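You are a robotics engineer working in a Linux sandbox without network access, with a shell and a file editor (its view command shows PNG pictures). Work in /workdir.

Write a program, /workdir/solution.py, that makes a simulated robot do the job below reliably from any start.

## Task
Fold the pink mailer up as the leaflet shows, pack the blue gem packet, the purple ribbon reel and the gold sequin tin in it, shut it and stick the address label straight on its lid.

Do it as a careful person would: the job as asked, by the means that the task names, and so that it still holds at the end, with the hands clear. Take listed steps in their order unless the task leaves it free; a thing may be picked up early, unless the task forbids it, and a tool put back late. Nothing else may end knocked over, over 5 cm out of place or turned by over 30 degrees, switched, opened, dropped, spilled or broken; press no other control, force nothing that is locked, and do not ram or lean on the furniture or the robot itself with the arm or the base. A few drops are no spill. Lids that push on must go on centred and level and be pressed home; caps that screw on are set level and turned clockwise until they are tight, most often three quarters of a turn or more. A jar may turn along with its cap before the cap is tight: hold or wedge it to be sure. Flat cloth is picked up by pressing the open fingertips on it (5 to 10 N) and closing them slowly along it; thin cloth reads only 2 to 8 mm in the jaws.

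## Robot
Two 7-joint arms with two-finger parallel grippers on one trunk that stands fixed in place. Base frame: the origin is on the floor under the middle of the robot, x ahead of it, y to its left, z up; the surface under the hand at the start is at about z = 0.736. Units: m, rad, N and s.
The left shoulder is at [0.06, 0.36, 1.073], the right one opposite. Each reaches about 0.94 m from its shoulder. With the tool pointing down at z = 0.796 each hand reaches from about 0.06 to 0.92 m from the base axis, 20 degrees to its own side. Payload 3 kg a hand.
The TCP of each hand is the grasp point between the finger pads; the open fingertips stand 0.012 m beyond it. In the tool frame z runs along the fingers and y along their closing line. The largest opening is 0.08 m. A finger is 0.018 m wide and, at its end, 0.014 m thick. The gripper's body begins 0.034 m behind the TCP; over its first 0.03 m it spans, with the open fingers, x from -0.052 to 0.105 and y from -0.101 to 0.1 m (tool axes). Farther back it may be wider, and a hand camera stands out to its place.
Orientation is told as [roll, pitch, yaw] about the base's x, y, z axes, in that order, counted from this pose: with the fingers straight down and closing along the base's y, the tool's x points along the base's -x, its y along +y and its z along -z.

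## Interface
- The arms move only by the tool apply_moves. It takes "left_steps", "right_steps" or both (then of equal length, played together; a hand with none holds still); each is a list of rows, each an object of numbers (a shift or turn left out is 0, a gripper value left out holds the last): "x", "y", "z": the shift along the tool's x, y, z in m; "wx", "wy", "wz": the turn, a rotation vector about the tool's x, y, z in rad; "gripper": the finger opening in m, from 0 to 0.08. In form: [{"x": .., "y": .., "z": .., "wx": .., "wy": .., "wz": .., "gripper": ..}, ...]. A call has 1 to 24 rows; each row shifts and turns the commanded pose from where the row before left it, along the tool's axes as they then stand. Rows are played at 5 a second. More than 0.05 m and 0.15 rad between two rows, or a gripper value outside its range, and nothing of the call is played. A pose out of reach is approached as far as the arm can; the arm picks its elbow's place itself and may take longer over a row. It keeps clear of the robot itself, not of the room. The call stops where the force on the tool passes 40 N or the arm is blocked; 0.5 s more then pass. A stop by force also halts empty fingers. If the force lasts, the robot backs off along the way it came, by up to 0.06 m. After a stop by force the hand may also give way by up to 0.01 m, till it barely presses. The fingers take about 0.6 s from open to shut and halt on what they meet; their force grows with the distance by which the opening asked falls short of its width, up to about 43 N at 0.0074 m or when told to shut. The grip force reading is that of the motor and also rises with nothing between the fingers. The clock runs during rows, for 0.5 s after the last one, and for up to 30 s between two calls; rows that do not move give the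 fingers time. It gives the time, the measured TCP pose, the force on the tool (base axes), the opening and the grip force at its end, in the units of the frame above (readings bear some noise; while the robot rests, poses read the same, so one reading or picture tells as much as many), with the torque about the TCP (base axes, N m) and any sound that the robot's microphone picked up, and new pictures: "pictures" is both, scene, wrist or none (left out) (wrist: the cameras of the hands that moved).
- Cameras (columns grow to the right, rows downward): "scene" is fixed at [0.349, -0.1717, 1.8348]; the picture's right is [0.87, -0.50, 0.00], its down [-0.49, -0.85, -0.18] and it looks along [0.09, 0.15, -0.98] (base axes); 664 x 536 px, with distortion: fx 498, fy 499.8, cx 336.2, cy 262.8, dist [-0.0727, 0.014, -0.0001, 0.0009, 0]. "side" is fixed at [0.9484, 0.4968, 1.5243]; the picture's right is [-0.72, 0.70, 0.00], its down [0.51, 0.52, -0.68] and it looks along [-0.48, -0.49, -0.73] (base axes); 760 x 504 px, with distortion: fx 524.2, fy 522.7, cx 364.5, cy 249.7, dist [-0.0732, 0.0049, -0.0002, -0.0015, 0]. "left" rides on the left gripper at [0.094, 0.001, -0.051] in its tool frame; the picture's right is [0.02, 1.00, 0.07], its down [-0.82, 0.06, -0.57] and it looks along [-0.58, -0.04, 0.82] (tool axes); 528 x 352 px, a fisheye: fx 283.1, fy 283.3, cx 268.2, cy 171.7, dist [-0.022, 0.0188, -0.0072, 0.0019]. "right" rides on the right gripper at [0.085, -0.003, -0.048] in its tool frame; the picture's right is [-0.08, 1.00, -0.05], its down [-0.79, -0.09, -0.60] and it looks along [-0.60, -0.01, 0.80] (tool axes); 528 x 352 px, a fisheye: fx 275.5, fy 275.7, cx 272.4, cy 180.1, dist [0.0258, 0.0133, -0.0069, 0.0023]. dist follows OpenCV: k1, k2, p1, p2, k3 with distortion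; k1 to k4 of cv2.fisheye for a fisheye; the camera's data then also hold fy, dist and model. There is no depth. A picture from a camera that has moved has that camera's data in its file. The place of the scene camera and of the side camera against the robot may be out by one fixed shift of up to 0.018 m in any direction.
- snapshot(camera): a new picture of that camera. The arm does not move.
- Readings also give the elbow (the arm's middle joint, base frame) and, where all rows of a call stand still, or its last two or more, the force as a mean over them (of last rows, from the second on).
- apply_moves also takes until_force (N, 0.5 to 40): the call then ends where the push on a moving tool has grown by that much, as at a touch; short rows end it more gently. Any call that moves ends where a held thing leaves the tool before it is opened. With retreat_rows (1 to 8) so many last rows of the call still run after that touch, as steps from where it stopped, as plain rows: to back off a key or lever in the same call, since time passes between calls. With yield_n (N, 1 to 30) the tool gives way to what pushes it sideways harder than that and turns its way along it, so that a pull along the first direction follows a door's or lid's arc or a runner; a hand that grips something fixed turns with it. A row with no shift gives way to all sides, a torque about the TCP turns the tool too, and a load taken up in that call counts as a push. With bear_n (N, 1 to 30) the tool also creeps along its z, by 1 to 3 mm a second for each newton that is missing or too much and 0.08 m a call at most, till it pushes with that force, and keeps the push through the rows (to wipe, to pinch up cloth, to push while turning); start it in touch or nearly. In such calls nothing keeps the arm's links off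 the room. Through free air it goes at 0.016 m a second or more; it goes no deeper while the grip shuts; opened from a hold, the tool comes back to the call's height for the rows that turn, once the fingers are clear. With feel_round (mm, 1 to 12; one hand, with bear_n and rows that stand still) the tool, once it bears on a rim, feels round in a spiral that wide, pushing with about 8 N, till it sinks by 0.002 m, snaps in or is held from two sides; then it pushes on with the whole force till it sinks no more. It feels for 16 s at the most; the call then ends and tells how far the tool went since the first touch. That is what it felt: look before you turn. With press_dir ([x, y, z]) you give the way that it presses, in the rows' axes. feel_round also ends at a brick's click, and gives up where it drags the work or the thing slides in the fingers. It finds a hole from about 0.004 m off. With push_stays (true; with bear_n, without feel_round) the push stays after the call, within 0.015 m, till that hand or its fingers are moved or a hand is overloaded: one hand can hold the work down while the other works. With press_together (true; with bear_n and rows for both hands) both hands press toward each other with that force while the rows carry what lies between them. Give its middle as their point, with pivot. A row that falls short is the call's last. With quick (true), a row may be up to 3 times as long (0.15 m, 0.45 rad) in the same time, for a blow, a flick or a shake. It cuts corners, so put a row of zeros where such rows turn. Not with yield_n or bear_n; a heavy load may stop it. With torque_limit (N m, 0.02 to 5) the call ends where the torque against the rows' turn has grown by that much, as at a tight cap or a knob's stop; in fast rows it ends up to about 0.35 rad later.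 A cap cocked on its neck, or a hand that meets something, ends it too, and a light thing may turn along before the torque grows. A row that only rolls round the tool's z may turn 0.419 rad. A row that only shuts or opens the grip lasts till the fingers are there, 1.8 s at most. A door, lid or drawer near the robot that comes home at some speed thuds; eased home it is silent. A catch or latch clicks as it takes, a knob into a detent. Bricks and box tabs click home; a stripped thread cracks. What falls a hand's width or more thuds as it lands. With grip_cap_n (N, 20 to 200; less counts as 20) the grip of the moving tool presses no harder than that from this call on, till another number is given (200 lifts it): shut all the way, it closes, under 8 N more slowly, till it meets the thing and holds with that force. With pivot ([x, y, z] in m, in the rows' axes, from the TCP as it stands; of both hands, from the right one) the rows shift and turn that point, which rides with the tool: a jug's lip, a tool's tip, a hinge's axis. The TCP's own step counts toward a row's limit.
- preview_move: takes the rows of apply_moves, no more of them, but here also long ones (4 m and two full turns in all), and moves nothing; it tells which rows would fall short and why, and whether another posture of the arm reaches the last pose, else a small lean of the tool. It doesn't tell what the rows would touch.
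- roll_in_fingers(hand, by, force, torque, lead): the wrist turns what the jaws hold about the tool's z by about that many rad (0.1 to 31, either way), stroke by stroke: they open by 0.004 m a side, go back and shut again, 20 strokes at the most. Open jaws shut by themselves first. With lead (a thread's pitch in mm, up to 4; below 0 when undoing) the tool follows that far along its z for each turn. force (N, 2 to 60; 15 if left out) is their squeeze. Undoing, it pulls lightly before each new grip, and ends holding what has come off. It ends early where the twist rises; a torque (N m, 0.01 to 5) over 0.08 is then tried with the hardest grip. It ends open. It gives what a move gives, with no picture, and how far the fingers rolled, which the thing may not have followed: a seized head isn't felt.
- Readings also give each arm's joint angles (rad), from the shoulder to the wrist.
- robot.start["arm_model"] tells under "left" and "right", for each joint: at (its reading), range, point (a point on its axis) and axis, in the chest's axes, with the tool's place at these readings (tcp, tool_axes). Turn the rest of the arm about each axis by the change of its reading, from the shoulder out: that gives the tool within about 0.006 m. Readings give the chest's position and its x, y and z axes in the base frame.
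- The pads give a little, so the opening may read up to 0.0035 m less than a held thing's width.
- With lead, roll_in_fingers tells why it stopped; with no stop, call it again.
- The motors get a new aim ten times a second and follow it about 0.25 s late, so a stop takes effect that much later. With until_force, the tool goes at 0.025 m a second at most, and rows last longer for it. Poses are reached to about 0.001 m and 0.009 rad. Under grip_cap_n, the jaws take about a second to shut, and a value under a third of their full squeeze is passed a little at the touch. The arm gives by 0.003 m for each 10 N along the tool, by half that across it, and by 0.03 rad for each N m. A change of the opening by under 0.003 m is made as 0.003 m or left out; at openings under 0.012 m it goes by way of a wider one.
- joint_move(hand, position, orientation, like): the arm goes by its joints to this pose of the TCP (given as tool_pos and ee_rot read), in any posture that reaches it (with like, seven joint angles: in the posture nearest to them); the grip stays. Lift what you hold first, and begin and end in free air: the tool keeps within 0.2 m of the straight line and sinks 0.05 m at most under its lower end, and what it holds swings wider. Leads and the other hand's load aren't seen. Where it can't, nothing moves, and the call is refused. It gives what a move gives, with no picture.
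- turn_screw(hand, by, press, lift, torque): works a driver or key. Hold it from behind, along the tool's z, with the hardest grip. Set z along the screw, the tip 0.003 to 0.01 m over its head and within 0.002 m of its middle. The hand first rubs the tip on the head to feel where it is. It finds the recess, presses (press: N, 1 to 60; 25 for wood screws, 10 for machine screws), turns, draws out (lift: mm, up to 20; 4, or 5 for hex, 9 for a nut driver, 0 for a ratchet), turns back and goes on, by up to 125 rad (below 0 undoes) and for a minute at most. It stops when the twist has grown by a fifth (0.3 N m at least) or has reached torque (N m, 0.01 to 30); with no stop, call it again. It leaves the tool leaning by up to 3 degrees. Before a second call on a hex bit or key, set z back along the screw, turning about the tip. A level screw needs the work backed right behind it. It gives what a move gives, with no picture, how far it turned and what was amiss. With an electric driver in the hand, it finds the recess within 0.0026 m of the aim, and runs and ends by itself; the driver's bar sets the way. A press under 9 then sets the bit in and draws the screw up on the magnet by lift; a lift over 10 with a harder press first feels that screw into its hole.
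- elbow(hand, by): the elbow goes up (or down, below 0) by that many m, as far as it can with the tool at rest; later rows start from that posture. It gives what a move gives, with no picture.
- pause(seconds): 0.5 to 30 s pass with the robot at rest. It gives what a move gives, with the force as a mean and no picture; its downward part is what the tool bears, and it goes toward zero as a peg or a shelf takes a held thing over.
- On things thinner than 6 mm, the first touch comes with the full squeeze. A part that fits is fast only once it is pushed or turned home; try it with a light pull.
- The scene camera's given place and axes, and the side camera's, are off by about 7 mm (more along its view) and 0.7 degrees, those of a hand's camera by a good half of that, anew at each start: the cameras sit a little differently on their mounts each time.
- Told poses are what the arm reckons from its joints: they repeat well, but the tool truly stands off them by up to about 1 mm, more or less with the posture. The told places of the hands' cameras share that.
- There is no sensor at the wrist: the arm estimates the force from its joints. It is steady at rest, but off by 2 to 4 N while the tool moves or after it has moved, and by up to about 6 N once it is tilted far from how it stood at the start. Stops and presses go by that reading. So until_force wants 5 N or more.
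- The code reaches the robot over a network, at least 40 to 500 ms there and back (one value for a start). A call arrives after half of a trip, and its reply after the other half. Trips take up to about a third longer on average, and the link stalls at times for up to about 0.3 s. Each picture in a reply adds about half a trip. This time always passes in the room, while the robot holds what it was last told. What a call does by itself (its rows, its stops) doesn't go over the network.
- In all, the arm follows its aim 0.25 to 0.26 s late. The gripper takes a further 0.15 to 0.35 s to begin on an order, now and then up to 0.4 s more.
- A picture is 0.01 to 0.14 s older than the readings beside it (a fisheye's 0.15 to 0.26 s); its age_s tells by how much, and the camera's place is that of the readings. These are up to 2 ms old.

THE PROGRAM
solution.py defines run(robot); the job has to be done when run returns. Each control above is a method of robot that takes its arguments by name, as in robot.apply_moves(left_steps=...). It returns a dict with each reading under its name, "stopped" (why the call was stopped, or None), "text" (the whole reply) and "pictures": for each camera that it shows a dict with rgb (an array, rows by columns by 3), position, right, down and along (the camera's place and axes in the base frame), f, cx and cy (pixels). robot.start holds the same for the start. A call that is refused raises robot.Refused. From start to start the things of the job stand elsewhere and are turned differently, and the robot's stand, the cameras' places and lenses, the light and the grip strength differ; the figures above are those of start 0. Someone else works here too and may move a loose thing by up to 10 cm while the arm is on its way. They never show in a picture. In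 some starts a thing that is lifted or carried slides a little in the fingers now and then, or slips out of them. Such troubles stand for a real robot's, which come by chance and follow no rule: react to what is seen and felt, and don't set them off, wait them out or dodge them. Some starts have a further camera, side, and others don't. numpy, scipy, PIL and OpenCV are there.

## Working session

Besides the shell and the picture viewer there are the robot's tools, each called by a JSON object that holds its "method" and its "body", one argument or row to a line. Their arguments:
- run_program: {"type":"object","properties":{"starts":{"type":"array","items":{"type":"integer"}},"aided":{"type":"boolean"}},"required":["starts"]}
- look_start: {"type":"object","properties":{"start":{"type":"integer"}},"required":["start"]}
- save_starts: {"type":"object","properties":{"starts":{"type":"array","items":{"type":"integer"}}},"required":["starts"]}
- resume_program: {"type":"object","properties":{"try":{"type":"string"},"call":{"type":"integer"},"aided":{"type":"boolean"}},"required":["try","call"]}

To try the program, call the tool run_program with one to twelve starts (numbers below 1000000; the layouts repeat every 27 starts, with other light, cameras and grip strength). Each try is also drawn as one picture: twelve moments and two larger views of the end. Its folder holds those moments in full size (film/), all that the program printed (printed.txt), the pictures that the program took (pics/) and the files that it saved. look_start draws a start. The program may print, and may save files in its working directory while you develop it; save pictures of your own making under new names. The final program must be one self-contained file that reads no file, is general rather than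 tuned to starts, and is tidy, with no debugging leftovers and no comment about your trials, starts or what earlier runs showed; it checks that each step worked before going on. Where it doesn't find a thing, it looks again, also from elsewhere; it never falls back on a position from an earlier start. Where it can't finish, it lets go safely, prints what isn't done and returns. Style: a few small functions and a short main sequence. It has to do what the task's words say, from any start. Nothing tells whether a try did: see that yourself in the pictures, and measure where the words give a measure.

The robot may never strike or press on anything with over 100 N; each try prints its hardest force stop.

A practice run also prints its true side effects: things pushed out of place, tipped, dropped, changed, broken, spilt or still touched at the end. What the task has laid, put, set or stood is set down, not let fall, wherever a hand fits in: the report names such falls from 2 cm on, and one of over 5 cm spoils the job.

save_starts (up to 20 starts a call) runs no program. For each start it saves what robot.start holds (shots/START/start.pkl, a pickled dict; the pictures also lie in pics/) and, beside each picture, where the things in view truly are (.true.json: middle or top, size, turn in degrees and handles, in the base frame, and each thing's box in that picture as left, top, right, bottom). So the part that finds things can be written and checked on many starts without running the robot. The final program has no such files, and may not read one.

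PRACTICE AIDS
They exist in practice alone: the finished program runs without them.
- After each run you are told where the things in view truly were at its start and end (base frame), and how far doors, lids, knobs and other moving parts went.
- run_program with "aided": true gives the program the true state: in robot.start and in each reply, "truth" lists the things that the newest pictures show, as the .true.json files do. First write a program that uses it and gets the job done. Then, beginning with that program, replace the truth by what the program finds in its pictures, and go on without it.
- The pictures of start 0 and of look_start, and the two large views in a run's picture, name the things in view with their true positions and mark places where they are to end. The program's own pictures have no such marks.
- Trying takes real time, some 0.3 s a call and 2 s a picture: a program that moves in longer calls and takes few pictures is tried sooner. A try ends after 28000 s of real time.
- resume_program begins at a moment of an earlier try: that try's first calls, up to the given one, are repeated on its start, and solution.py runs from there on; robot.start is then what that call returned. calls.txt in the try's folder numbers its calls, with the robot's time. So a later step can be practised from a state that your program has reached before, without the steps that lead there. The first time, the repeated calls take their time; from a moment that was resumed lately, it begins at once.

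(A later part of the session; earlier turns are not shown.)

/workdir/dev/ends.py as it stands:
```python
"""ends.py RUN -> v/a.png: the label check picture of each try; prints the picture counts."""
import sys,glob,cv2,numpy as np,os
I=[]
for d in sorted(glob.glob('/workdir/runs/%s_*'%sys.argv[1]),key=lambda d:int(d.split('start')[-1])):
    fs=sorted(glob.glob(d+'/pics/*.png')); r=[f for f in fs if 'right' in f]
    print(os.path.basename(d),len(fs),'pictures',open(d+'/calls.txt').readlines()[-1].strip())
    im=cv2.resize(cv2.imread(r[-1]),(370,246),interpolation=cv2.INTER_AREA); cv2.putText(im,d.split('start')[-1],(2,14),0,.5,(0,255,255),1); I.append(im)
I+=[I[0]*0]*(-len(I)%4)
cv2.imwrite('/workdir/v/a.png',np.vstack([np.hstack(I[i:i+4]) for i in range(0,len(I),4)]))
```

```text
start 809: the program ran to its end; ended at 1421 s after 603 calls; force stops 0; side effects: none; picture: runs/094_start809/film.png
truly, at the start (base frame, m): pink mailer middle [0.509, -0.113, 0.746], turned -71.0 degrees; blue gem packet middle [0.58, 0.212, 0.753], turned 66.0 degrees; pink mailer inside top [0.513, -0.112, 0.747], turned -71.0 degrees; purple ribbon reel middle [0.35, 0.027, 0.753], turned -116.0 degrees; gold sequin tin middle [0.324, -0.468, 0.753], turned -24.0 degrees; address label middle [0.577, -0.401, 0.82], turned -112.0 degrees; pink mailer left wall top middle [0.458, 0.031, 0.746], turned to -0.0 degrees (shut 90.0, open 0.0); pink mailer left outer wall middle [0.47, -0.001, 0.746], turned to -0.0 degrees (shut 90.0, open 0.0); pink mailer left inner wall middle [0.447, 0.062, 0.746], turned to -0.0 degrees (shut 90.0, open 0.0); pink mailer left back ear middle [0.549, 0.015, 0.746], turned to 0.0 degrees (shut 90.0, open 0.0); pink mailer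 left front ear middle [0.398, -0.039, 0.746], turned to -0.0 degrees (shut 90.0, open 0.0); label feeder middle [0.622, -0.418, 0.782], turned -112.0 degrees; pink mailer left lid wing middle [0.629, 0.035, 0.746], turned to 0.0 degrees (shut 90.0, open 0.0); pink mailer back wall middle [0.587, -0.086, 0.746], turned to -0.0 degrees (shut 90.0, open 0.0); pink mailer front wall middle [0.432, -0.14, 0.746], turned to 0.0 degrees (shut 90.0, open 0.0); pink mailer lid middle [0.663, -0.059, 0.746], turned to -0.0 degrees (shut 90.0, open 0.0)
truly, at the end (base frame, m): pink mailer middle [0.506, 0.047, 0.746], turned -91.0 degrees; blue gem packet middle [0.507, 0.018, 0.756], turned 0.0 degrees; pink mailer inside top [0.51, 0.047, 0.747], turned -91.0 degrees; purple ribbon reel middle [0.506, 0.076, 0.756], turned -135.0 degrees; gold sequin tin middle [0.502, 0.022, 0.772], turned -28.0 degrees; address label middle [0.505, 0.028, 0.806], turned -91.0 degrees; label feeder middle [0.622, -0.418, 0.782], turned -111.0 degrees; pink mailer right wall top middle [0.504, -0.038, 0.807], turned to 88.8 degrees (shut 90.0, open 0.0); pink mailer left wall top middle [0.507, 0.132, 0.807], turned to 90.1 degrees (shut 90.0, open 0.0); pink mailer right outer wall middle [0.504, -0.041, 0.777], turned to 89.5 degrees (shut 90.0, open 0.0); pink mailer left outer wall middle [0.507, 0.136, 0.777], turned to 89.5 degrees (shut 90.0, open 0.0); pink mailer right inner wall middle [0.504, -0.034, 0.777], turned to 90.5 degrees (shut 90.0, open 0.0); pink mailer right lid wing middle [0.506, -0.028, 0.782], turned to 93.7 degrees (shut 90.0, open 0.0); pink mailer right front ear middle [0.475, -0.037, 0.775], turned to 89.4 degrees (shut 90.0, open 0.0); pink mailer left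 back ear middle [0.536, 0.132, 0.775], turned to 89.5 degrees (shut 90.0, open 0.0); pink mailer left inner wall middle [0.507, 0.129, 0.777], turned to 89.2 degrees (shut 90.0, open 0.0)
truly, parts that move: pink mailer left wall top turns from 90 (shut) to 0 (open) degrees: -0 at the start, -2.3 to 91.7 on the way, 90.1 at the end; pink mailer left outer wall turns from 90 (shut) to 0 (open) degrees: -0 at the start, -0.1 to 90.5 on the way, 89.5 at the end; pink mailer left inner wall turns from 90 (shut) to 0 (open) degrees: -0 at the start, -0 to 141.2 on the way, 89.2 at the end; pink mailer left back ear turns from 90 (shut) to 0 (open) degrees: 0 at the start, 0 to 149.5 on the way, 89.5 at the end; pink mailer left front ear turns from 90 (shut) to 0 (open) degrees: -0 at the start, -59.5 to 152.3 on the way, 89.4 at the end; pink mailer left lid wing turns from 90 (shut) to 0 (open) degrees: 0 at the start, 0 to 161 on the way, 94.9 at the end; pink mailer back wall turns from 90 (shut) to 0 (open) degrees: -0 at the start, -0 to 91.2 on the way, 91.1 at the end; pink mailer front wall turns from 90 (shut) to 0 (open) degrees: 0 at the start, 0 to 155.2 on the way, 89.3 at the end
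```

```bash
cd /workdir; cat runs/094_*/printed.txt; python3 dev/ends.py 094
```

```text
094_start405 77 pictures 568 1239.2 s apply_moves
094_start433 78 pictures 567 1296.8 s apply_moves
094_start464 79 pictures 581 1293.9 s joint_move
094_start492 75 pictures 543 1361.2 s joint_move
094_start522 82 pictures 599 1273.5 s joint_move
094_start550 81 pictures 633 1424.9 s joint_move
094_start578 79 pictures 570 1327.3 s apply_moves
094_start639 77 pictures 566 1172.6 s apply_moves
094_start667 79 pictures 579 1196.1 s apply_moves
094_start752 87 pictures 619 1336.8 s joint_move
094_start780 89 pictures 631 1267.5 s apply_moves
094_start809 85 pictures 603 1421.0 s apply_moves
```

View /workdir/v/a.png

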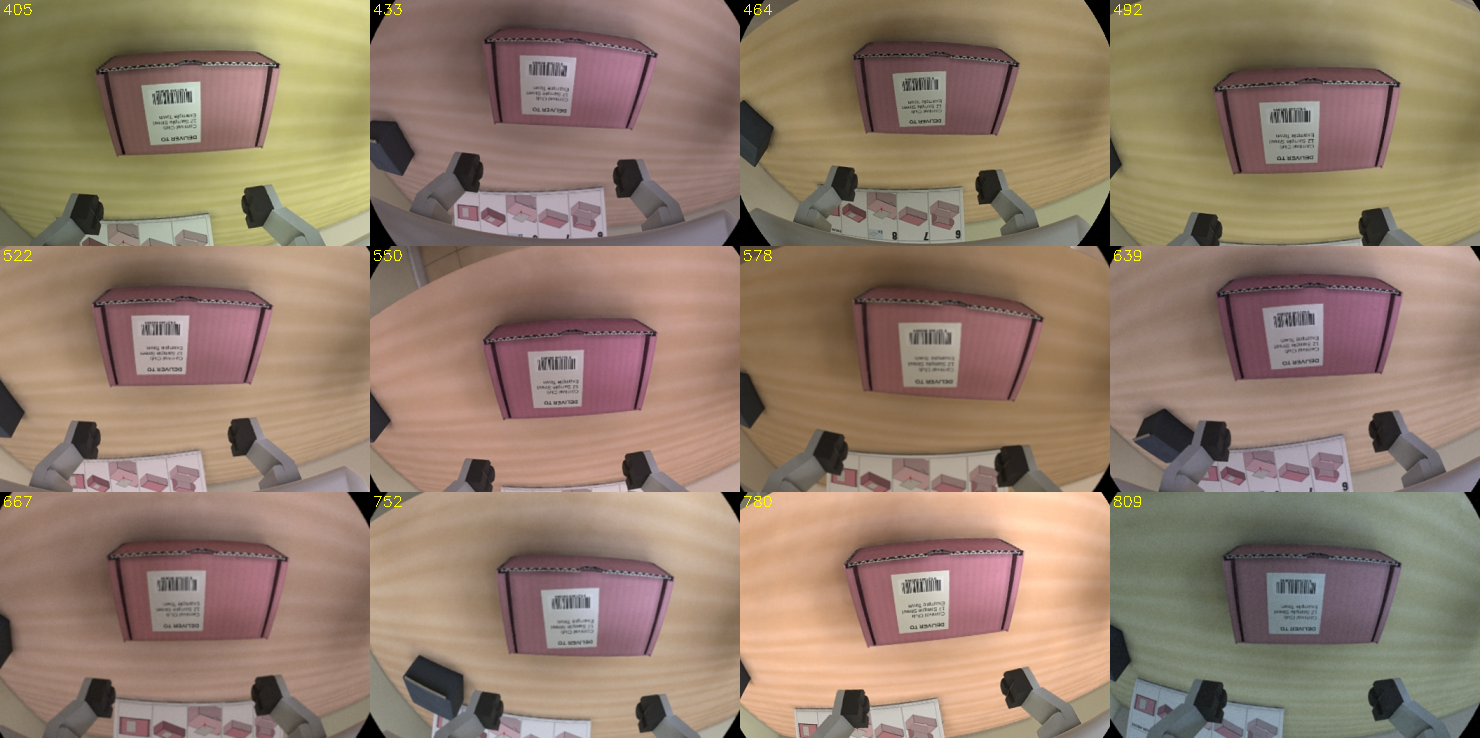

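```bash
cd /workdir && grep -n "label" src/*.py | grep def; sed -n '/def take_label/,$p' src/fold.py; sed -n '/def fit_label/,/^def [a-z]*(/p' src/find.py; grep -n "^LABEL\|^FEEDER\|^FRONT\|^DOWN\|^HEEL\|^TIP" src/*.py
```

```text
src/find.py:74:def find_label(shots, centre, half, pitch):
src/find.py:86:def fit_label(shots, l):
src/fold.py:299:def take_label(a, table):
src/fold.py:314:def stick_label(a, l):
src/main.py:51:def label(a, table, m):
src/t1.py:5:def label(a, m, eyes):
src/things.py:60:    def locate_label(self):
src/true.py:49:    def label(self):
def take_label(a, table):
    """Pinch the overhanging end of the label from its left, with the hand as flat as the arm's reach allows, and peel it off."""
    l = table.locate_label()
    for lean, yaw in ((55, 0), (50, 0), (46, 0), (46, 6), (44, 12), (42, 20)):
        grip, R = l.sub(*LABEL_GRIP, yaw), turn(Y, -lean) @ FRONT
        if np.linalg.norm(grip.at(-20, 0, 0, R, (0, 0, 230))[0] - SHOULDER["right"]) < 0.79:
            break
    move(a, "right", [grip.at(-20, 0, 60, R, g=40), grip.at(-20, 0, 30, R), grip.at(-20, 0, 15, R)])
    move(a, "right", grip.at(0, 0, 0, R), 5)
    for g in (20, 8, 0):
        jaws(a, "right", g, 30)
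    move(a, "right", grip.at(0, 0, 60, R), 3); D(a, 'w%.2f' % a.width('right'))
    return fit_label(table.eyes.shoot(right=(None,)), l)[1] < 0.5


def stick_label(a, l):
    """Lay the label on the lid, bent round one fingertip; pin it with that, draw the other finger off its glue and dab it down."""
    def at(x, z, lean=5, g=None):
        return l.sub(*LABEL_GRIP).at(x, 0, z, turn(Y, lean) @ FRONT, (0, -(g or 0) / 2, 12), g)
    move(a, "right", [at(27, 90, -27), at(27, 50, -27)], 30)
    move(a, "right", [at(27, 39, -27), at(14, 29, -27), at(7, 17, -20), at(5, 10)], 2)
    jaws(a, "right", 4)
    a.touch("right")
    z = l.of(a.pose("right"))[2]; D(a, 'pin%.1f' % z)
    for gs in ([4] * 3, range(7, 23, 3), range(25, 47, 3)):
        move(a, "right", [at(7, z - 3, g=g) for g in gs], pushing=True)
    rise(a, "right", 20)
    jaws(a, "right", 0)
    for y in (-25, -8, 8, 25):
        move(a, "right", [l.at(x, y, z + h, FRONT) for x in (13, -13) for h in (6, 6, 2, 0, -2, -4, -5, -5, -5, 6)], 30, pushing=True)
    rise(a, "right")
def fit_label(shots, l):
    """Fit the label's outline to where its white ends; gives its frame and the share of the outline that fits."""
    def pixels(shot, v, pts):
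        return project(shot.camera(), l.P(*v[:3]) + pts @ (l.M @ turn(Z, v[3])).T / 1000)

    def edges(shot):
        px = pixels(shot, change, flat)
        normals = (pixels(shot, change, flat + np.cross(Z, outward)) - px)[:, ::-1] * (-1, 1)
        normals /= np.linalg.norm(normals, axis=1)[:, None]
        edge, before, after = find_steps(grey_closing(shot.rgb[..., 1], 9), px, normals, reach)
        ok = before > 1.15 * after
        return flat[ok], edge[ok], normals[ok]

    def errors(v):
        return np.concatenate([((pixels(s, v, p) - edge) * normals).sum(1) for s, (p, edge, normals) in zip(shots, found)])
    flat, outward = rim(LABEL, 3).transpose(1, 0, 2)[..., :3]
    change = np.zeros(4)
    for reach in (8, 3):
        found = [edges(s) for s in shots]
        change = solve(errors, np.array([10, 10, 2, 10]))
    return Frame(l.P(*change[:3]), l.M @ turn(Z, change[3])), (abs(errors(change)) < 1.5).sum() / len(flat) / len(shots)
src/base.py:16:DOWN = np.diag([-1.0, 1.0, -1.0])
src/base.py:221:TIP, HEEL = (0, 0, 12), (-9, 0, 12)
src/eyes.py:52:FRONT_VIEW = 170, -30, 260, turn(Z, 55) @ FRONT
src/find.py:71:LABEL, FEEDER = box(-28, 28, -35, 35), box(-60, 60, -11, 107)
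src/fold.py:5:LABEL_GRIP, LABEL_PLACE = (-13, -25), (20, 0, 62.5)
```

```bash
cd /workdir && cat dev/data.py; cat mk; cat src/see.py; sed -n '1,200p' src/eyes.py; cat runs/094_start464/pics/$(ls runs/094_start464/pics | grep json | tail -1)
```

```text
"""Surveys with calibrated shots: D[run] = (eyes, frame, shots, truths)"""
from offline import *
import pickle,os
np.set_printoptions(suppress=True,linewidth=200)
G=module('base','see','eyes',*os.environ.get('MODS','').split()); globals().update(G)
RUNS=['064_start15','068_start10']+[os.path.basename(d) for d in sorted(glob.glob('/workdir/runs/07[45]_*'))]
def load(run):
    cache='/tmp/cal_%s.pkl'%run; P=list(pictures(run).values()); e=Eyes(None); e.keys=list(pictures(run))
    if os.path.exists(cache): e.gain,e.mount,O,M=pickle.load(open(cache,'rb')); f=Frame(O,M)
    else:
        S=[Shot(e,**p[0]) for p in P[:6]]; e.balance(S); f,_=e.calibrate(S,find_blank(S),10); f.O[2]=P[5][1]['pink mailer']['foot_top_z'][0]; f,_=e.calibrate(S,f,.01)
        pickle.dump((e.gain,e.mount,f.O,f.M),open(cache,'wb'))
    return e,f,[Shot(e,**p[0]) for p in P],[p[1] for p in P]
def u8(a): return np.uint8(np.clip(a,0,255))
def sheet(I,c,name='a'):
    I=[i if i.ndim==3 else cv2.cvtColor(i,cv2.COLOR_GRAY2BGR) for i in I]; I+=[I[0]*0]*(-len(I)%c)
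    cv2.imwrite('/workdir/v/%s.png'%name,np.vstack([np.hstack(I[i:i+c]) for i in range(0,len(I),c)]))
def up(im): return np.ascontiguousarray(np.swapaxes(im,0,1)[::-1,::-1])
#!/bin/bash
# mk [extra]: debug build -> solution.py ; mk stub -> /tmp/mocksol.py ; mk replay RUN CALL ; mk final
cd /workdir/src; MAIN="base.py see.py eyes.py find.py things.py fold.py main.py"
case "$1" in
stub) cat $MAIN dbg.py stub.py > /tmp/mocksol.py; exit;;
replay) python3 ../dev/ren.py $2 >/dev/null; (cat $MAIN dbg.py; echo "REPLAY = '$(ls -d /workdir/runs/$2* | head -1)', $3") > ../solution.py;;
final) cat $MAIN | sed -E '/^ *[DS]\(a[,)]/d; s/; D\(a[,)].*$//' > ../solution.py;;
*) cat $MAIN dbg.py $(for f in "$@"; do echo $f.py; done) > ../solution.py;;
esac
python3 -m py_compile ../solution.py


# ---- Seeing the mailer ----

def box(x0, x1, y0, y1):
    return [(x0, y0), (x1, y0), (x1, y1), (x0, y1)]


def mirrored(half):
    return half + [(-x, y) for x, y in half[::-1]]


def blank():
    """The panels of the flat mailer in mm: parent, a point of the crease, the crease's direction, outline."""
    ear = [(85, 54.5), (132.5, 54.5), (132.5, 94.7), (108, 109), (85, 110.3)]
    wing = [(77, 116), (90, 118), (103, 125), (118, 140), (131, 163), (130, 187), (77, 206)]
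    panels = {"base": (None, (0, 0), X, box(-88.2, 88.2, -51.5, 51.5)),
              "front": ("base", (0, -51.5), -X, mirrored([(6, -102), (12, -112.3), (85, -112.3), (85, -51.5)])),
              "back": ("base", (0, 51.5), X, box(-85, 85, 51.5, 112.7)),
              "lid": ("back", (0, 112.7), X, box(-77, 77, 112.7, 212.2)),
              "tuck": ("lid", (0, 212.2), X, mirrored([(73, 212.2), (72.5, 250), (67, 261), (57, 267.4)]))}
    for hand, s in zip(HANDS, (-1, 1)):
        for name, parent, outline in (("front ear", "front", [(x, -y) for x, y in ear]), ("back ear", "back", ear), ("wing", "lid", wing),
                                      ("outer", "base", box(88.2, 149.3, -52.8, 52.8)),
                                      ("top", hand + " outer", box(149.3, 156.1, -49, 49)),
                                      ("inner", hand + " top", [(156.1, -48.6), (215.5, -46), (215.5, 46), (156.1, 48.6)])):
            panels[f"{hand} {name}"] = parent, (s * outline[0][0], 0), -s * Y, [(s * x, y) for x, y in outline]
    return panels


def rim(outline, pitch=6):
    """Points along an outline, clear of its corners, with their outward normals."""
    corners = np.float32(outline)
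    sense = np.sign(cv2.contourArea(corners, True))
    rows = []
    for p, q in zip(corners, np.roll(corners, -1, 0)):
        along = unit(q - p)
        for t in np.linspace(0, 1, 2 + int(np.linalg.norm(q - p) / pitch))[1:-1]:
            rows.append([(*(p + t * (q - p)), 0, 1), (sense * along[1], -sense * along[0], 0, 0)])
    return np.array(rows)


PINK = np.float32((0.25, 0.095))
BLUR = 0.4
PANELS = blank()
OUTLINES = [rim(p[3]) for p in PANELS.values()]
CORNERS = [np.array([(*np.add(p, t * np.subtract(q, p)), 0, 1) for p, q in zip(o, o[1:] + o[:1]) for t in np.arange(4) / 4])
           for *_, o in PANELS.values()]


def placed(frame, angles):
    """For each panel, the matrix that takes its middle plane from the flat blank to the base frame."""
    T = {None: np.c_[frame.M / 1000, frame.P(0, 0, 1.5)]}
    for name, (parent, (x, y), axis, _) in PANELS.items():
        A, R = T[parent][:, :3], cv2.Rodrigues(axis * np.radians(angles.get(name, 0)))[0]
        T[name] = np.c_[A @ R, T[parent][:, 3] + (A - A @ R) @ (x, y, 0)]
    return np.array([T[name] for name in PANELS])


def sample(image, px):
    px = np.float32(px)
    return cv2.remap(image, px[..., 0], px[..., 1], cv2.INTER_LINEAR)


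def chroma(rgb):
    """Red and blue against green, as logarithms."""
    log = np.log(rgb + 8)
    return log[..., 0::2] - log[..., 1:2]


class Shot:
    """A picture of a hand's camera, with its colours balanced and its place corrected."""

    def __init__(self, eyes, hand, told, pose, opening):
        self.eyes, self.hand, self.told, self.pose = eyes, hand, told, pose
        rows, columns = np.indices(told["rgb"].shape[:2])
        self.free = np.float32(np.hypot(columns - told["cx"], rows - told["cy"]) < told["f"])
        for s in (-1, 1):
            finger = [(x, s * (opening / 2 + y), z) for x in (-13, 13) for y, z in ((-4, 15), (19, 15), (45, -20), (45, -45), (-4, -45))]
            cv2.fillConvexPoly(self.free, cv2.convexHull(np.int32(project(told, pose[0] + np.dot(finger, pose[1].T) / 1000))), 0)
        self.free = cv2.erode(self.free, np.ones((15, 15)))
        self.balance()

    def balance(self):
        self.rgb = cv2.GaussianBlur(np.float32(self.told["rgb"] * self.eyes.gain[self.hand]), (0, 0), 0.7)
        self.chroma = chroma(self.rgb)
        self.pink = self.chroma.sum(2) / PINK.sum()

    def camera(self, mount=None):
        mount = self.eyes.mount[self.hand] if mount is None else mount
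        R = self.pose[1]
        tilt = cv2.Rodrigues(R @ np.radians(mount[3:]))[0]
        return dict(self.told, position=self.told["position"] + R @ mount[:3] / 1000, **{k: tilt @ self.told[k] for k in ("right", "down", "along")})


def from_above(shots, image, f, half, pitch):
    """What each shot shows on the plane of f, as a map whose columns run along its x, and how far it shows it."""
    x, y = np.meshgrid(*(np.arange(-h, h + pitch / 2, pitch) for h in half))
    pts = f.O + (x[..., None] * f.M[:, 0] + y[..., None] * f.M[:, 1]) / 1000
    pxs = [project(s.camera(), pts) for s in shots]
    return np.array([sample(image(s), px) for s, px in zip(shots, pxs)]), np.array([sample(s.free, px) > 0.99 for s, px in zip(shots, pxs)]), pts


def blend(maps, shown):
    shown = shown.reshape(shown.shape + (1,) * (maps.ndim - 3))
    return np.float32((maps * shown).sum(0) / np.maximum(shown.sum(0), 1))


def match(picture, pitch, parts, yaw):
    """How well a turned pattern of weighted outlines, each painted over those before, fits at each place of a map."""
    r = int(max(np.linalg.norm(o, axis=1).max() for o, _ in parts) / pitch) + 1
    pattern = np.zeros((2 * r + 1, 2 * r + 1), np.float32)
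    for outline, weight in parts:
        cv2.fillPoly(pattern, [np.int32(16 * (np.dot(outline, turn(Z, yaw)[:2, :2].T) / pitch + r))], weight, shift=4)
    return cv2.matchTemplate(np.pad(picture, r), pattern / abs(pattern).sum(), cv2.TM_CCORR)


def best_match(scores, pts, yaws):
    """The highest of the scores over all turns and all places of a map, and the frame there."""
    score, _, (column, row), yaw = max((*cv2.minMaxLoc(scores(yaw))[1:], yaw) for yaw in yaws)
    return score, Frame(pts[row, column], turn(Z, yaw))


def find_steps(image, px, normals, reach):
    """Where the image falls most steeply along each normal, with its values before and after."""
    t = np.arange(-reach - 3, reach + 3.1, 0.5)
    profile = sample(image, px[:, None] + t[:, None] * normals[:, None])
    fall = -gaussian_filter1d(profile, 2, axis=1, order=1)
    i, rows = 6 + (fall * np.exp(-(t / reach / 2) ** 2))[:, 6:-6].argmax(1), np.arange(len(px))
    before, peak, after = (fall[rows, i + k] for k in (-1, 0, 1))
    shift = t[i] + np.clip((after - before) / np.maximum(2 * peak - before - after, 1e-9), -1, 1) / 4
    return px + shift[:, None] * normals, profile[rows, i - 6], profile[rows, i + 6]


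def silhouette(cam, T, scale=1):
    mask = np.zeros([int(n * scale) for n in cam["rgb"].shape[:2]], np.uint8)
    px = np.int32(16 * ((project(cam, np.vstack([c @ t.T for c, t in zip(CORNERS, T)])) + 0.5) * scale - 0.5))
    for polygon in np.split(px, np.cumsum([len(c) for c in CORNERS])[:-1]):
        cv2.fillPoly(mask, [polygon], 1, shift=4)
    return mask


def card_edges(shot, T, reach):
    """Points of the model's silhouette, paired with where the pink ends in the picture; also the share that was found."""
    cam = shot.camera()
    panel = np.repeat(np.arange(len(T)), [len(o) for o in OUTLINES])
    flat, outward = np.vstack(OUTLINES).transpose(1, 0, 2)
    p, out, face = np.einsum("nij,nj->ni", T[panel], flat), np.einsum("nij,nj->ni", T[panel], outward), T[panel, :, 2]
    sight = (cam["position"] - p) / np.linalg.norm(cam["position"] - p, axis=1)[:, None]
    facing = (face * sight).sum(1) * 1000
    flat[:, 2] = 0.8 * np.sign(facing)
    p = p + flat[:, 2:3] * face
    px = project(cam, p)
    normals = (project(cam, p + np.cross(out, face) * 1000) - px)[:, ::-1] * (1, -1)
    normals *= (np.sign((normals * (project(cam, p + out) - px)).sum(1)) / (np.linalg.norm(normals, axis=1) + 1e-9))[:, None]
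    probes = px[:, None] + np.array([-4, -2, 2.5, 4, 6])[:, None] * normals[:, None]
    inside = sample(silhouette(cam, T), probes) > 0
    seen = (inside == (1, 1, 0, 0, 0)).all(1) & (sample(shot.free, probes) > 0.99).all(1) & (abs(facing) > 0.1)
    edge, before, after = find_steps(np.minimum(shot.pink, 1.3), px, normals, reach)
    ok = seen & (before > 0.6) & (after < 0.5) & (before - after > 0.45)
    return (panel[ok], flat[ok], edge[ok], normals[ok]), seen.sum()


def edge_errors(cam, T, edges):
    panel, flat, edge, normals = edges
    return ((project(cam, np.einsum("nij,nj->ni", T[panel], flat)) - edge) * normals).sum(1) + BLUR


def solve(errors, spread):
    """The small changes, in units of their spread, that best remove the errors, of which some may be wild."""
    def residuals(v):
        e = errors(v * spread)
        return np.r_[np.sign(e) * np.sqrt(np.log1p((e / 0.7) ** 2)), 1.5 * v]
    return least_squares(residuals, np.zeros(len(spread)), method="lm", diff_step=1e-4, ftol=1e-4).x * spread


class Mailer:
    """The mailer's place and the angles of its creases, kept up to date from pictures."""

    def __init__(self, eyes, frame):
        self.eyes, self.frame = eyes, frame
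        self.angles = dict.fromkeys(PANELS, 0.0)
        self.loose = set()

    def locate(self, *hands, bent=(), view=None):
        """Look at the mailer anew; bent holds the creases just worked on, with the angles that they should have."""
        self.loose.update(bent)
        expected = self.frame, dict(self.angles, **dict(bent))
        for view, reach in ((view or BOX_VIEW, 24), (FRONT_VIEW, 120), (HIGH_VIEW, 120)):
            shots = self.eyes.view(expected[0].O, view, hands)
            frame, angles = search(shots, expected, list(bent), reach)
            play = {c: 6 if c in bent else 2.5 for c in sorted(self.loose)}
            (self.frame, self.angles), share = max((fit(shots, (f, angles), play) for f in (frame, expected[0])), key=lambda fitted: fitted[1])
            if share > 0.55:
                return self.frame
        raise Unfinished("the mailer isn't to be seen as it should be")

    def fix(self, *creases):
        self.loose.difference_update(creases)
        self.angles.update(dict.fromkeys(creases, 90.0))


def changed(state, shift=(0, 0, 0), creases=(), by=()):
    frame, angles = state
    return frame.sub(*shift), {**angles, **{c: angles[c] + d for c, d in zip(creases, by)}}


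def search(shots, state, creases, reach):
    """Coarse fit: shift, turn and bend the model by turns, so that it covers the pink in the pictures."""
    def cover(state):
        T = placed(*state)
        return sum((silhouette(s.camera(), T, 0.5) * w).sum() for s, w in zip(shots, weights)) - 0.8 * sum(abs(state[1][c] - meant[c]) for c in creases)
    weights = [cv2.resize(s.free * np.interp(s.pink, (0.4, 0.7), (-0.5, 1)), None, fx=0.5, fy=0.5, interpolation=cv2.INTER_AREA) for s in shots]
    meant = state[1]
    for size, bends in ((reach, [0]), (reach / 2, range(-120, 61, 10)), (12, range(-120, 121, 10)), (6, range(-9, 10, 3))):
        for way in np.diag([size, size, size / 3]):
            state = max((changed(state, t * way) for t in np.linspace(-1, 1, 9)), key=cover)
        for c in creases:
            state = max((changed(state, creases=[c], by=[d]) for d in bends if d == 0 or -45 < state[1][c] + d < 150), key=cover)
    return state


def fit(shots, state, play):
    """Fine fit of the model's silhouette to the edges of the pink; also gives the share of it that then lies on them."""
    def bent(v):
        return changed(state, v[:3], play, v[3:])

    def errors(v):
        T = placed(*bent(v))
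        return np.concatenate([edge_errors(s.camera(), T, e) for s, (e, _) in zip(shots, edges)])
    change = np.zeros(3 + len(play))
    for reach in (10, 5, 3):
        edges = [card_edges(s, placed(*bent(change)), reach) for s in shots]
        change = solve(errors, np.r_[10, 10, 4, list(play.values())])
    return bent(change), (abs(errors(change)) < 1.5).sum() / max(40, sum(n for _, n in edges))


# ---- The first look over the table ----

class Eyes:
    """The hands' cameras, with the colour balance and the mounting errors that the flat blank reveals."""

    def __init__(self, a):
        self.a = a
        self.gain = dict.fromkeys(HANDS, np.ones(3))
        self.mount = dict.fromkeys(HANDS, np.zeros(6))

    def shoot(self, high=False, **ways):
        """Move the hands and take a picture with each."""
        a = self.a
        a.go(**ways)
        for hand in ways if high else ():
            a.straighten(hand)
        wait(a, 0.5)
        return [Shot(self, h, a.look(h), a.pose(h), a.width(h)) for h in ways]

    def view(self, centre, pose, hands=HANDS):
        return self.shoot(True, **{h: Frame(centre, turn(Z, -90)).side(h).at(*pose, g=80) for h in hands})

    def balance(self, shots):
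        """Scale each camera's colours so that the pinkest part of what it saw has the card's colour."""
        for hand in HANDS:
            colours = np.vstack([cv2.blur(s.chroma, (7, 7))[(s.free > 0) & (s.rgb[..., 1] > 40)] for s in shots if s.hand == hand])
            pink = colours.sum(1)
            red, blue = np.exp(PINK - np.median(colours[pink > np.percentile(pink, 96) - 0.08], 0))
            self.gain[hand] = self.gain[hand] * (red, 1, blue)
        for s in shots:
            s.balance()

    def calibrate(self, shots, f, height_play):
        """Fit the flat blank and both mounts together; gives its frame and the share of its outline that fits."""
        def errors(v):
            T, mount = placed(Frame(f.P(*v[:3]), f.M @ turn(Z, v[3])), {}), dict(zip(HANDS, v[4:].reshape(2, 6)))
            return np.concatenate([edge_errors(s.camera(mount[s.hand]), T, e) for s, (e, _) in zip(shots, edges)])
        for reach in (14, 6, 3):
            edges = [card_edges(s, placed(f, {}), reach) for s in shots]
            v = solve(errors, np.r_[20, 20, height_play, 5, [3, 3, 5, 0.4, 0.4, 0.4] * 2])
            share = (abs(errors(v)) < 1.5).sum() / max(40, sum(n for _, n in edges))
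            f, self.mount = Frame(f.P(*v[:3]), f.M @ turn(Z, v[3])), dict(zip(HANDS, v[4:].reshape(2, 6)))
        return f, share


TABLE = Frame((0.55, 0, 0.736), np.eye(3))
HIGH_VIEW = 220, -20, 350, turn(X, -25) @ FRONT
WIDE_VIEW = 370, 40, 330, turn(X, -25) @ FRONT
REAR_VIEW = 190, 40, 290, turn(Z, 120) @ FRONT
FRONT_VIEW = 170, -30, 260, turn(Z, 55) @ FRONT
BOX_VIEW = 170, 28, 240, turn(Z, 68) @ FRONT
LID_VIEW = 170, 100, 240, turn(Z, 115) @ FRONT


def find_blank(shots):
    """The frame in which the flat blank's shape covers the pink best."""
    maps, shown, pts = from_above(shots, lambda s: np.clip(2 * s.pink - 1, -1, 1), TABLE, (450, 600), 4)
    pattern = [(box(-235, 235, -130, 285), -1)] + [(p[3], 1) for p in PANELS.values()]
    return best_match(partial(match, blend(maps, shown), 4, pattern), pts, range(0, 360, 4))[1]


def feel_height(a, hand, f):
    """Touch the panel of the blank that is nearest to the middle of the table."""
    p = min((f.P(*np.mean(PANELS[name][3], 0), 12) for name in ("base", "lid", "left inner", "right inner")), key=lambda p: np.linalg.norm(p - TABLE.O))
    home(a, p[1], *HANDS)
    move(a, hand, [(p + z / 1000 * Z, DOWN, 0) for z in (200, 60, 30, 18, 12, 10)])
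    z = a.touch(hand) - 0.012
    rise(a, hand, 200, 80)
    return z


def survey(a, eyes):
    """Look over the table from six sides and feel for its height; gives the shots and the flat blank's frame."""
    for first in (HIGH_VIEW, BOX_VIEW, LID_VIEW):
        shots = eyes.view(TABLE.O, first)
        eyes.balance(shots)
        middle = np.clip(find_blank(shots).P(0, 60, 0), (0.5, -0.1, 0), (0.56, 0.1, 1))
        shots += eyes.view(middle, REAR_VIEW) + eyes.view(middle, FRONT_VIEW)
        eyes.balance(shots)
        f, share = eyes.calibrate(shots, find_blank(shots), 10)
        if share > 0.75:
            f.O[2] = np.mean([feel_height(a, hand, f) for hand in HANDS]) - 0.003
            return shots, eyes.calibrate(shots, f, 0.01)[0]
    raise Unfinished("no flat pink mailer is to be seen")
{"position": [0.4366, 0.0547, 0.9791], "right": [0.0791, 0.9969, 0.0056], "down": [0.7872, -0.0659, 0.6132], "along": [0.6117, -0.0441, -0.7899], "f": 256.1, "cx": 262.3, "cy": 169.5, "fy": 256.3, "dist": [-0.0321, 0.0286, -0.0092, 0.0015], "model": "fisheye", "age_s": 0.158}
```

```bash
cd /workdir && cat src/base.py; cat src/e5.py; ls src dev
```

```text
"""Folds the pink mailer, packs the packet, the reel and the tin, shuts the lid and sticks the address label on it.

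Everything is found with the hands' cameras and by touch. Places in a Frame are in mm and angles in degrees; the
mailer's frame lies under the middle of its base, with x to its right wall and y to its lid.
"""
import re
from contextlib import suppress
from functools import partial

import cv2
import numpy as np
from scipy.ndimage import gaussian_filter, gaussian_filter1d, grey_closing, minimum_filter
from scipy.optimize import least_squares
from scipy.spatial.transform import Rotation as Rot

DOWN = np.diag([-1.0, 1.0, -1.0])
HANDS = ("left", "right")
X, Y, Z = np.eye(3)
SLIPPED = "left the tool"
SHOULDER = {"left": np.array([0.06, 0.36, 1.073]), "right": np.array([0.06, -0.36, 1.073])}


# ---- Geometry and motion ----

def unit(v):
    v = np.asarray(v, float)
    return v / np.linalg.norm(v)


def turn(axis, deg):
    return Rot.from_rotvec(unit(axis) * np.radians(deg)).as_matrix()


def axes(z, x):
    """Tool axes with the fingers along z and the camera side towards x."""
    z = unit(z)
    x = unit(np.asarray(x, float) - z * np.dot(x, z))
    return np.column_stack([x, np.cross(z, x), z])


def project(cam, pts):
    """Where points show in the picture of a hand's fisheye camera."""
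    d = np.asarray(pts, float) - cam["position"]
    x, y = d @ cam["right"], d @ cam["down"]
    r = np.hypot(x, y) + 1e-12
    t = np.minimum(np.arctan2(r, d @ cam["along"]), 1.4)
    s = t * np.polyval([*cam["dist"][::-1], 1], t * t) / r
    return np.stack([cam["f"] * x * s + cam["cx"], cam["fy"] * y * s + cam["cy"]], -1)


class Unfinished(Exception):
    """A step has not worked, and trying again has not helped."""


class Bumped(Unfinished):
    """A hand has met something where it should have moved freely."""


def row(start, end):
    """The row of a move from one pose to another."""
    shift = start[1].T @ (end[0] - start[0])
    return dict(zip(("x", "y", "z", "wx", "wy", "wz"), map(float, (*shift, *Rot.from_matrix(start[1].T @ end[1]).as_rotvec()))))


class Arms:
    """Both hands, moved by absolute poses: (position, tool axes, opening), where None keeps the last value."""

    def __init__(self, robot):
        self.robot = robot
        self.last = robot.start
        if "left_tool_pos" not in self.last:
            self.last = robot.pause(seconds=0.5)
        self.aim = {h: self.pose(h) for h in HANDS}
        self.clicks, self.holds = 0, {}

    def pose(self, hand):
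        r = self.last
        return np.array(r[hand + "_tool_pos"]), Rot.from_euler("xyz", r[hand + "_ee_rot"]).as_matrix() @ DOWN

    def force(self, hand):
        return np.array(self.last[hand + "_ft_force"])

    def width(self, hand):
        return self.last[hand + "_gripper_width"] * 1000

    def look(self, hand):
        return self.robot.snapshot(camera=hand)["pictures"][hand]

    def reaches(self, hand, *poses):
        rows = list(map(row, (self.aim[hand], *poses), poses))
        return "fall short" not in self.robot.preview_move(**{hand + "_steps": rows})["text"]

    def trim(self, hand, share):
        """Draw the reckoned aim towards the measured pose."""
        (p, R), (q, S) = self.aim[hand], self.pose(hand)
        share = 1.0 if np.linalg.norm(q - p) > 0.002 else share
        self.aim[hand] = p + share * (q - p), R @ Rot.from_rotvec(share * Rot.from_matrix(R.T @ S).as_rotvec()).as_matrix()

    def plan(self, ways, step, spin):
        """Divide the hands' ways into equally many short steps."""
        at = dict(self.aim)
        tracks = {h: [] for h in ways}
        for i in range(max(map(len, ways.values()))):
            to, n = {}, 1
            for h, w in ways.items():
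                p, R, g = (tuple(w[i]) + (None, None))[:3] if i < len(w) else (None, None, None)
                p = at[h][0] if p is None else np.asarray(p, float)
                R = at[h][1] if R is None else R
                rv = Rot.from_matrix(at[h][1].T @ R).as_rotvec()
                to[h] = p, R, g, rv
                n = max(n, int(np.ceil(max(np.linalg.norm(p - at[h][0]) / step, np.linalg.norm(rv) / spin) - 1e-6)))
            for h, (p, R, g, rv) in to.items():
                for t in np.arange(1, n + 1) / n:
                    tracks[h].append((at[h][0] + t * (p - at[h][0]), at[h][1] @ Rot.from_rotvec(t * rv).as_matrix(), g))
                at[h] = p, R
        return tracks

    def go(self, step=0.045, spin=0.14, carrying=False, **kw):
        """Each hand follows its list of poses, side by side. The move goes on after one jolt in a wanted contact, or if card leaves the jaws."""
        ways = {h: kw.pop(h) for h in HANDS if h in kw}
        tracks, jolts = self.plan({h: [w] if isinstance(w, tuple) else w for h, w in ways.items()}, step, spin), 0
        while any(tracks.values()):
            part = {h: t[:24] for h, t in tracks.items()}
            stop = self.play(part, **kw)
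            if not stop:
                if "bear_n" not in kw and any(np.linalg.norm(self.aim[h][0] - t[-1][0]) > 0.004 for h, t in part.items()):
                    return "out of reach"
                tracks = {h: t[24:] for h, t in tracks.items()}
                continue
            if "passed its limit" in stop:
                for hand, push in list(self.holds.items()):
                    self.press(hand, *push)
                jolts, moving = jolts + 1, any(f"({h} hand)" in stop for h in part)
                if "bear_n" in kw or "until_force" in kw and moving:
                    return stop
                if jolts > 1 or moving and not kw:
                    raise Bumped(stop)
            elif "blocked" in stop:
                raise Bumped(stop)
            elif carrying or "bear_n" in kw or SLIPPED not in stop:
                return stop
            done = int(re.search(r"row (\d+)|$", stop)[1] or 1) - 1
            tracks = self.plan({h: t[done:] for h, t in tracks.items()}, step, spin)

    def play(self, tracks, pushing=False, **kw):
        """One call of apply_moves; while pushing, the aim is meant to differ from the measured pose."""
        steps = {}
        for hand, track in tracks.items():
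            self.holds.pop(hand, None)
            rows = steps[hand + "_steps"] = []
            for p, R, g in track:
                rows.append(row(self.aim[hand], (p, R)))
                if g is not None:
                    rows[-1]["gripper"] = float(g)
                self.aim[hand] = p, R
        self.last = self.robot.apply_moves(**steps, **kw)
        self.clicks += "click" in str(self.last.get("heard"))
        for hand in HANDS:
            if self.last["stopped"] or hand in tracks and "bear_n" in kw:
                self.trim(hand, 1.0)
            elif hand in tracks and not pushing:
                self.trim(hand, 0.4)
        return self.last["stopped"]

    def press(self, hand, force, way=-Z, shift=0):
        """Push that way, and keep pushing until the hand is moved."""
        p, R = self.aim[hand]
        for _ in range(3):
            track = [(q, R, None) for q in np.linspace(self.aim[hand][0], p + shift, 2 + int(np.linalg.norm(shift) / 0.002))[1:]]
            if not self.play({hand: track + track[-1:] * 4}, bear_n=force, push_stays=True, press_dir=(R.T @ way).tolist()):
                break
        self.holds[hand] = force, way

    def straighten(self, hand):
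        """Bring a strayed elbow back into the plane of the arm, with the hand pointing down."""
        q = self.last[hand + "_joint angles"]
        if max(abs(q[2]), abs(q[4])) > 0.2:
            p = self.last[hand + "_tool_pos"]
            swing = np.arctan2(0.36 + (p[1] if hand == "right" else -p[1]), p[0] - 0.06)
            self.last = self.robot.joint_move(hand=hand, position=p, orientation=self.last[hand + "_ee_rot"],
                                              like=[float(swing), q[1], 0, q[3], 0, q[5], q[6] + q[4]])
            self.trim(hand, 1.0)

    def touch(self, hand, depth=20):
        """Straight down to the first touch; gives the height of the TCP there."""
        self.go(step=0.0015, until_force=5, **{hand: (self.aim[hand][0] - depth / 1000 * Z,)})
        return self.pose(hand)[0][2]


class Frame:
    """A frame on the table, in mm; it may be mirrored."""

    def __init__(self, origin, M):
        self.O, self.M = np.array(origin, float), M
        self.yaw = np.degrees(np.arctan2(M[1, 0], M[0, 0]))

    def P(self, x, y, z):
        return self.O + self.M @ np.array([x, y, z]) / 1000

    def local(self, pts):
        return (pts - self.O) @ self.M * 1000

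    def sub(self, x, y, yaw=0):
        return Frame(self.P(x, y, 0), self.M @ turn(Z, yaw))

    def side(self, hand):
        """The frame whose x points to that hand's side."""
        return Frame(self.O, self.M @ np.diag([1 if hand == "right" else -1, 1, 1]))

    def of(self, pose, pt=(0, 0, 12)):
        """Where the point pt of a tool in that pose is."""
        return self.M.T @ ((pose[0] - self.O) * 1000 + pose[1] @ np.multiply(pt, (1, np.linalg.det(self.M), 1)))

    def at(self, x, y, z, R, pt=(0, 0, 12), g=None):
        """The pose that puts the point pt of a tool with the axes R at x, y, z."""
        R = self.M @ R
        return self.P(x, y, z) - R @ np.array(pt) / 1000, axes(R[:, 2], R[:, 0]), None if g is None else g / 1000


OUT, FRONT = axes(-Z, X), axes(-Z, -Y)
TIP, HEEL = (0, 0, 12), (-9, 0, 12)
OTHER = dict(zip(HANDS, HANDS[::-1]))


def wrap(deg):
    return (deg + 180) % 360 - 180


def polar(r, deg):
    return r * np.cos(np.radians(deg)), r * np.sin(np.radians(deg))


def move(a, hand, way, step=45, **kw):
    """One hand follows a way, in steps of that many mm; gives the reason for a stop, or None."""
    return a.go(step=step / 1000, **{hand: way}, **kw)


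def rise(a, hand, by=60, g=None):
    move(a, hand, (a.aim[hand][0] + by / 1000 * Z, None, None if g is None else g / 1000))


def jaws(a, hand, g, force=200):
    """Set the opening in mm; gives the opening reached."""
    for _ in range(3):
        if not move(a, hand, [(None, None, g / 1000)] * 8, pushing=True, grip_cap_n=force):
            break
    return a.width(hand)


def wait(a, seconds):
    a.last = a.robot.pause(seconds=seconds)


def home(a, y, *hands):
    """Park hands high up, to the sides of the work at y."""
    a.go(**{h: ((0.52, y + (0.33 if h == "left" else -0.33), 1.04), DOWN, 0.08) for h in hands})
    for hand in hands:
        a.straighten(hand)


def insist(step, *args, tries=3):
    """Repeat a step until it tells that it has worked."""
    if not any(step(*args) for _ in range(tries)):
        raise Unfinished(f"the step '{step.__name__}' has failed {tries} times")

_full = run
def run(robot):
    global D, REPLAY
    if robot.start["time"] > 5:
        REPLAY = '/workdir/runs/088_start53', 420
        return _full(robot)
    a = Arms(robot); eyes = Eyes(a)
    shots, f = survey(a, eyes); home(a, 0.05, *HANDS)
    table = Table(eyes, shots, f.O[2])
    insist(take_label, a, table)
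    l = Frame(f.P(0, 0, 3), turn(Z, -90))
    def D(a, tag="", hand=None):
        a.look("right"); t = TRUE["address label"]
        print(tag, "(%.0f %.0f %.0f)" % tuple(l.local(t["centre"])), "t%d y%d" % (t["tilt"], t["yaw"] + 90), end="|")
    move(a, "right", l.at(20, -25, 150, turn(Y, -27) @ FRONT))
    stick_label(a, table, l); D(a, 'end')

_play2 = Arms.play
def _p(self, *x, **k):
    global SLIPPED
    SLIPPED = "xxx" if REPLAY and self.robot.n < REPLAY[1] - 3 else "left the tool"
    return _play2(self, *x, **k)
Arms.play = _p
dev:
a.py
arm.py
box.py
data.py
dbg.py
defl.py
e1.py
e10.py
e11.py
e12.py
e13.py
e14.py
e15.py
e16.py
e17.py
e18.py
e19.py
e2.py
e20.py
e21.py
e3.py
e4.py
e5.py
e6.py
e7.py
e8.py
e9.py
edge.py
ends.py
fold.py
geo.py
gp.py
gr.py
grid
it.py
labik.py
lb.py
lg.py
lib.py
lid.py
lk.py
mk
mock.py
mont.py
offline.py
prim.py
ren.py
rep.py
res
s1.py
s2.py
sh.py
sheet.py
srch.py
sub.py
tools.py
v1.py
v2.py
v2lib.py
v3.py
v4.py
w1.py
w10.py
w11.py
w12.py
w2.py
w3.py
w4.py
w5.py
w9.py

src:
base.py
dbg.py
e1.py
e2.py
e3.py
e4.py
e5.py
eyes.py
find.py
fold.py
main.py
pv.py
r.py
see.py
stub.py
t1.py
t2.py
t3.py
things.py
true.py
```

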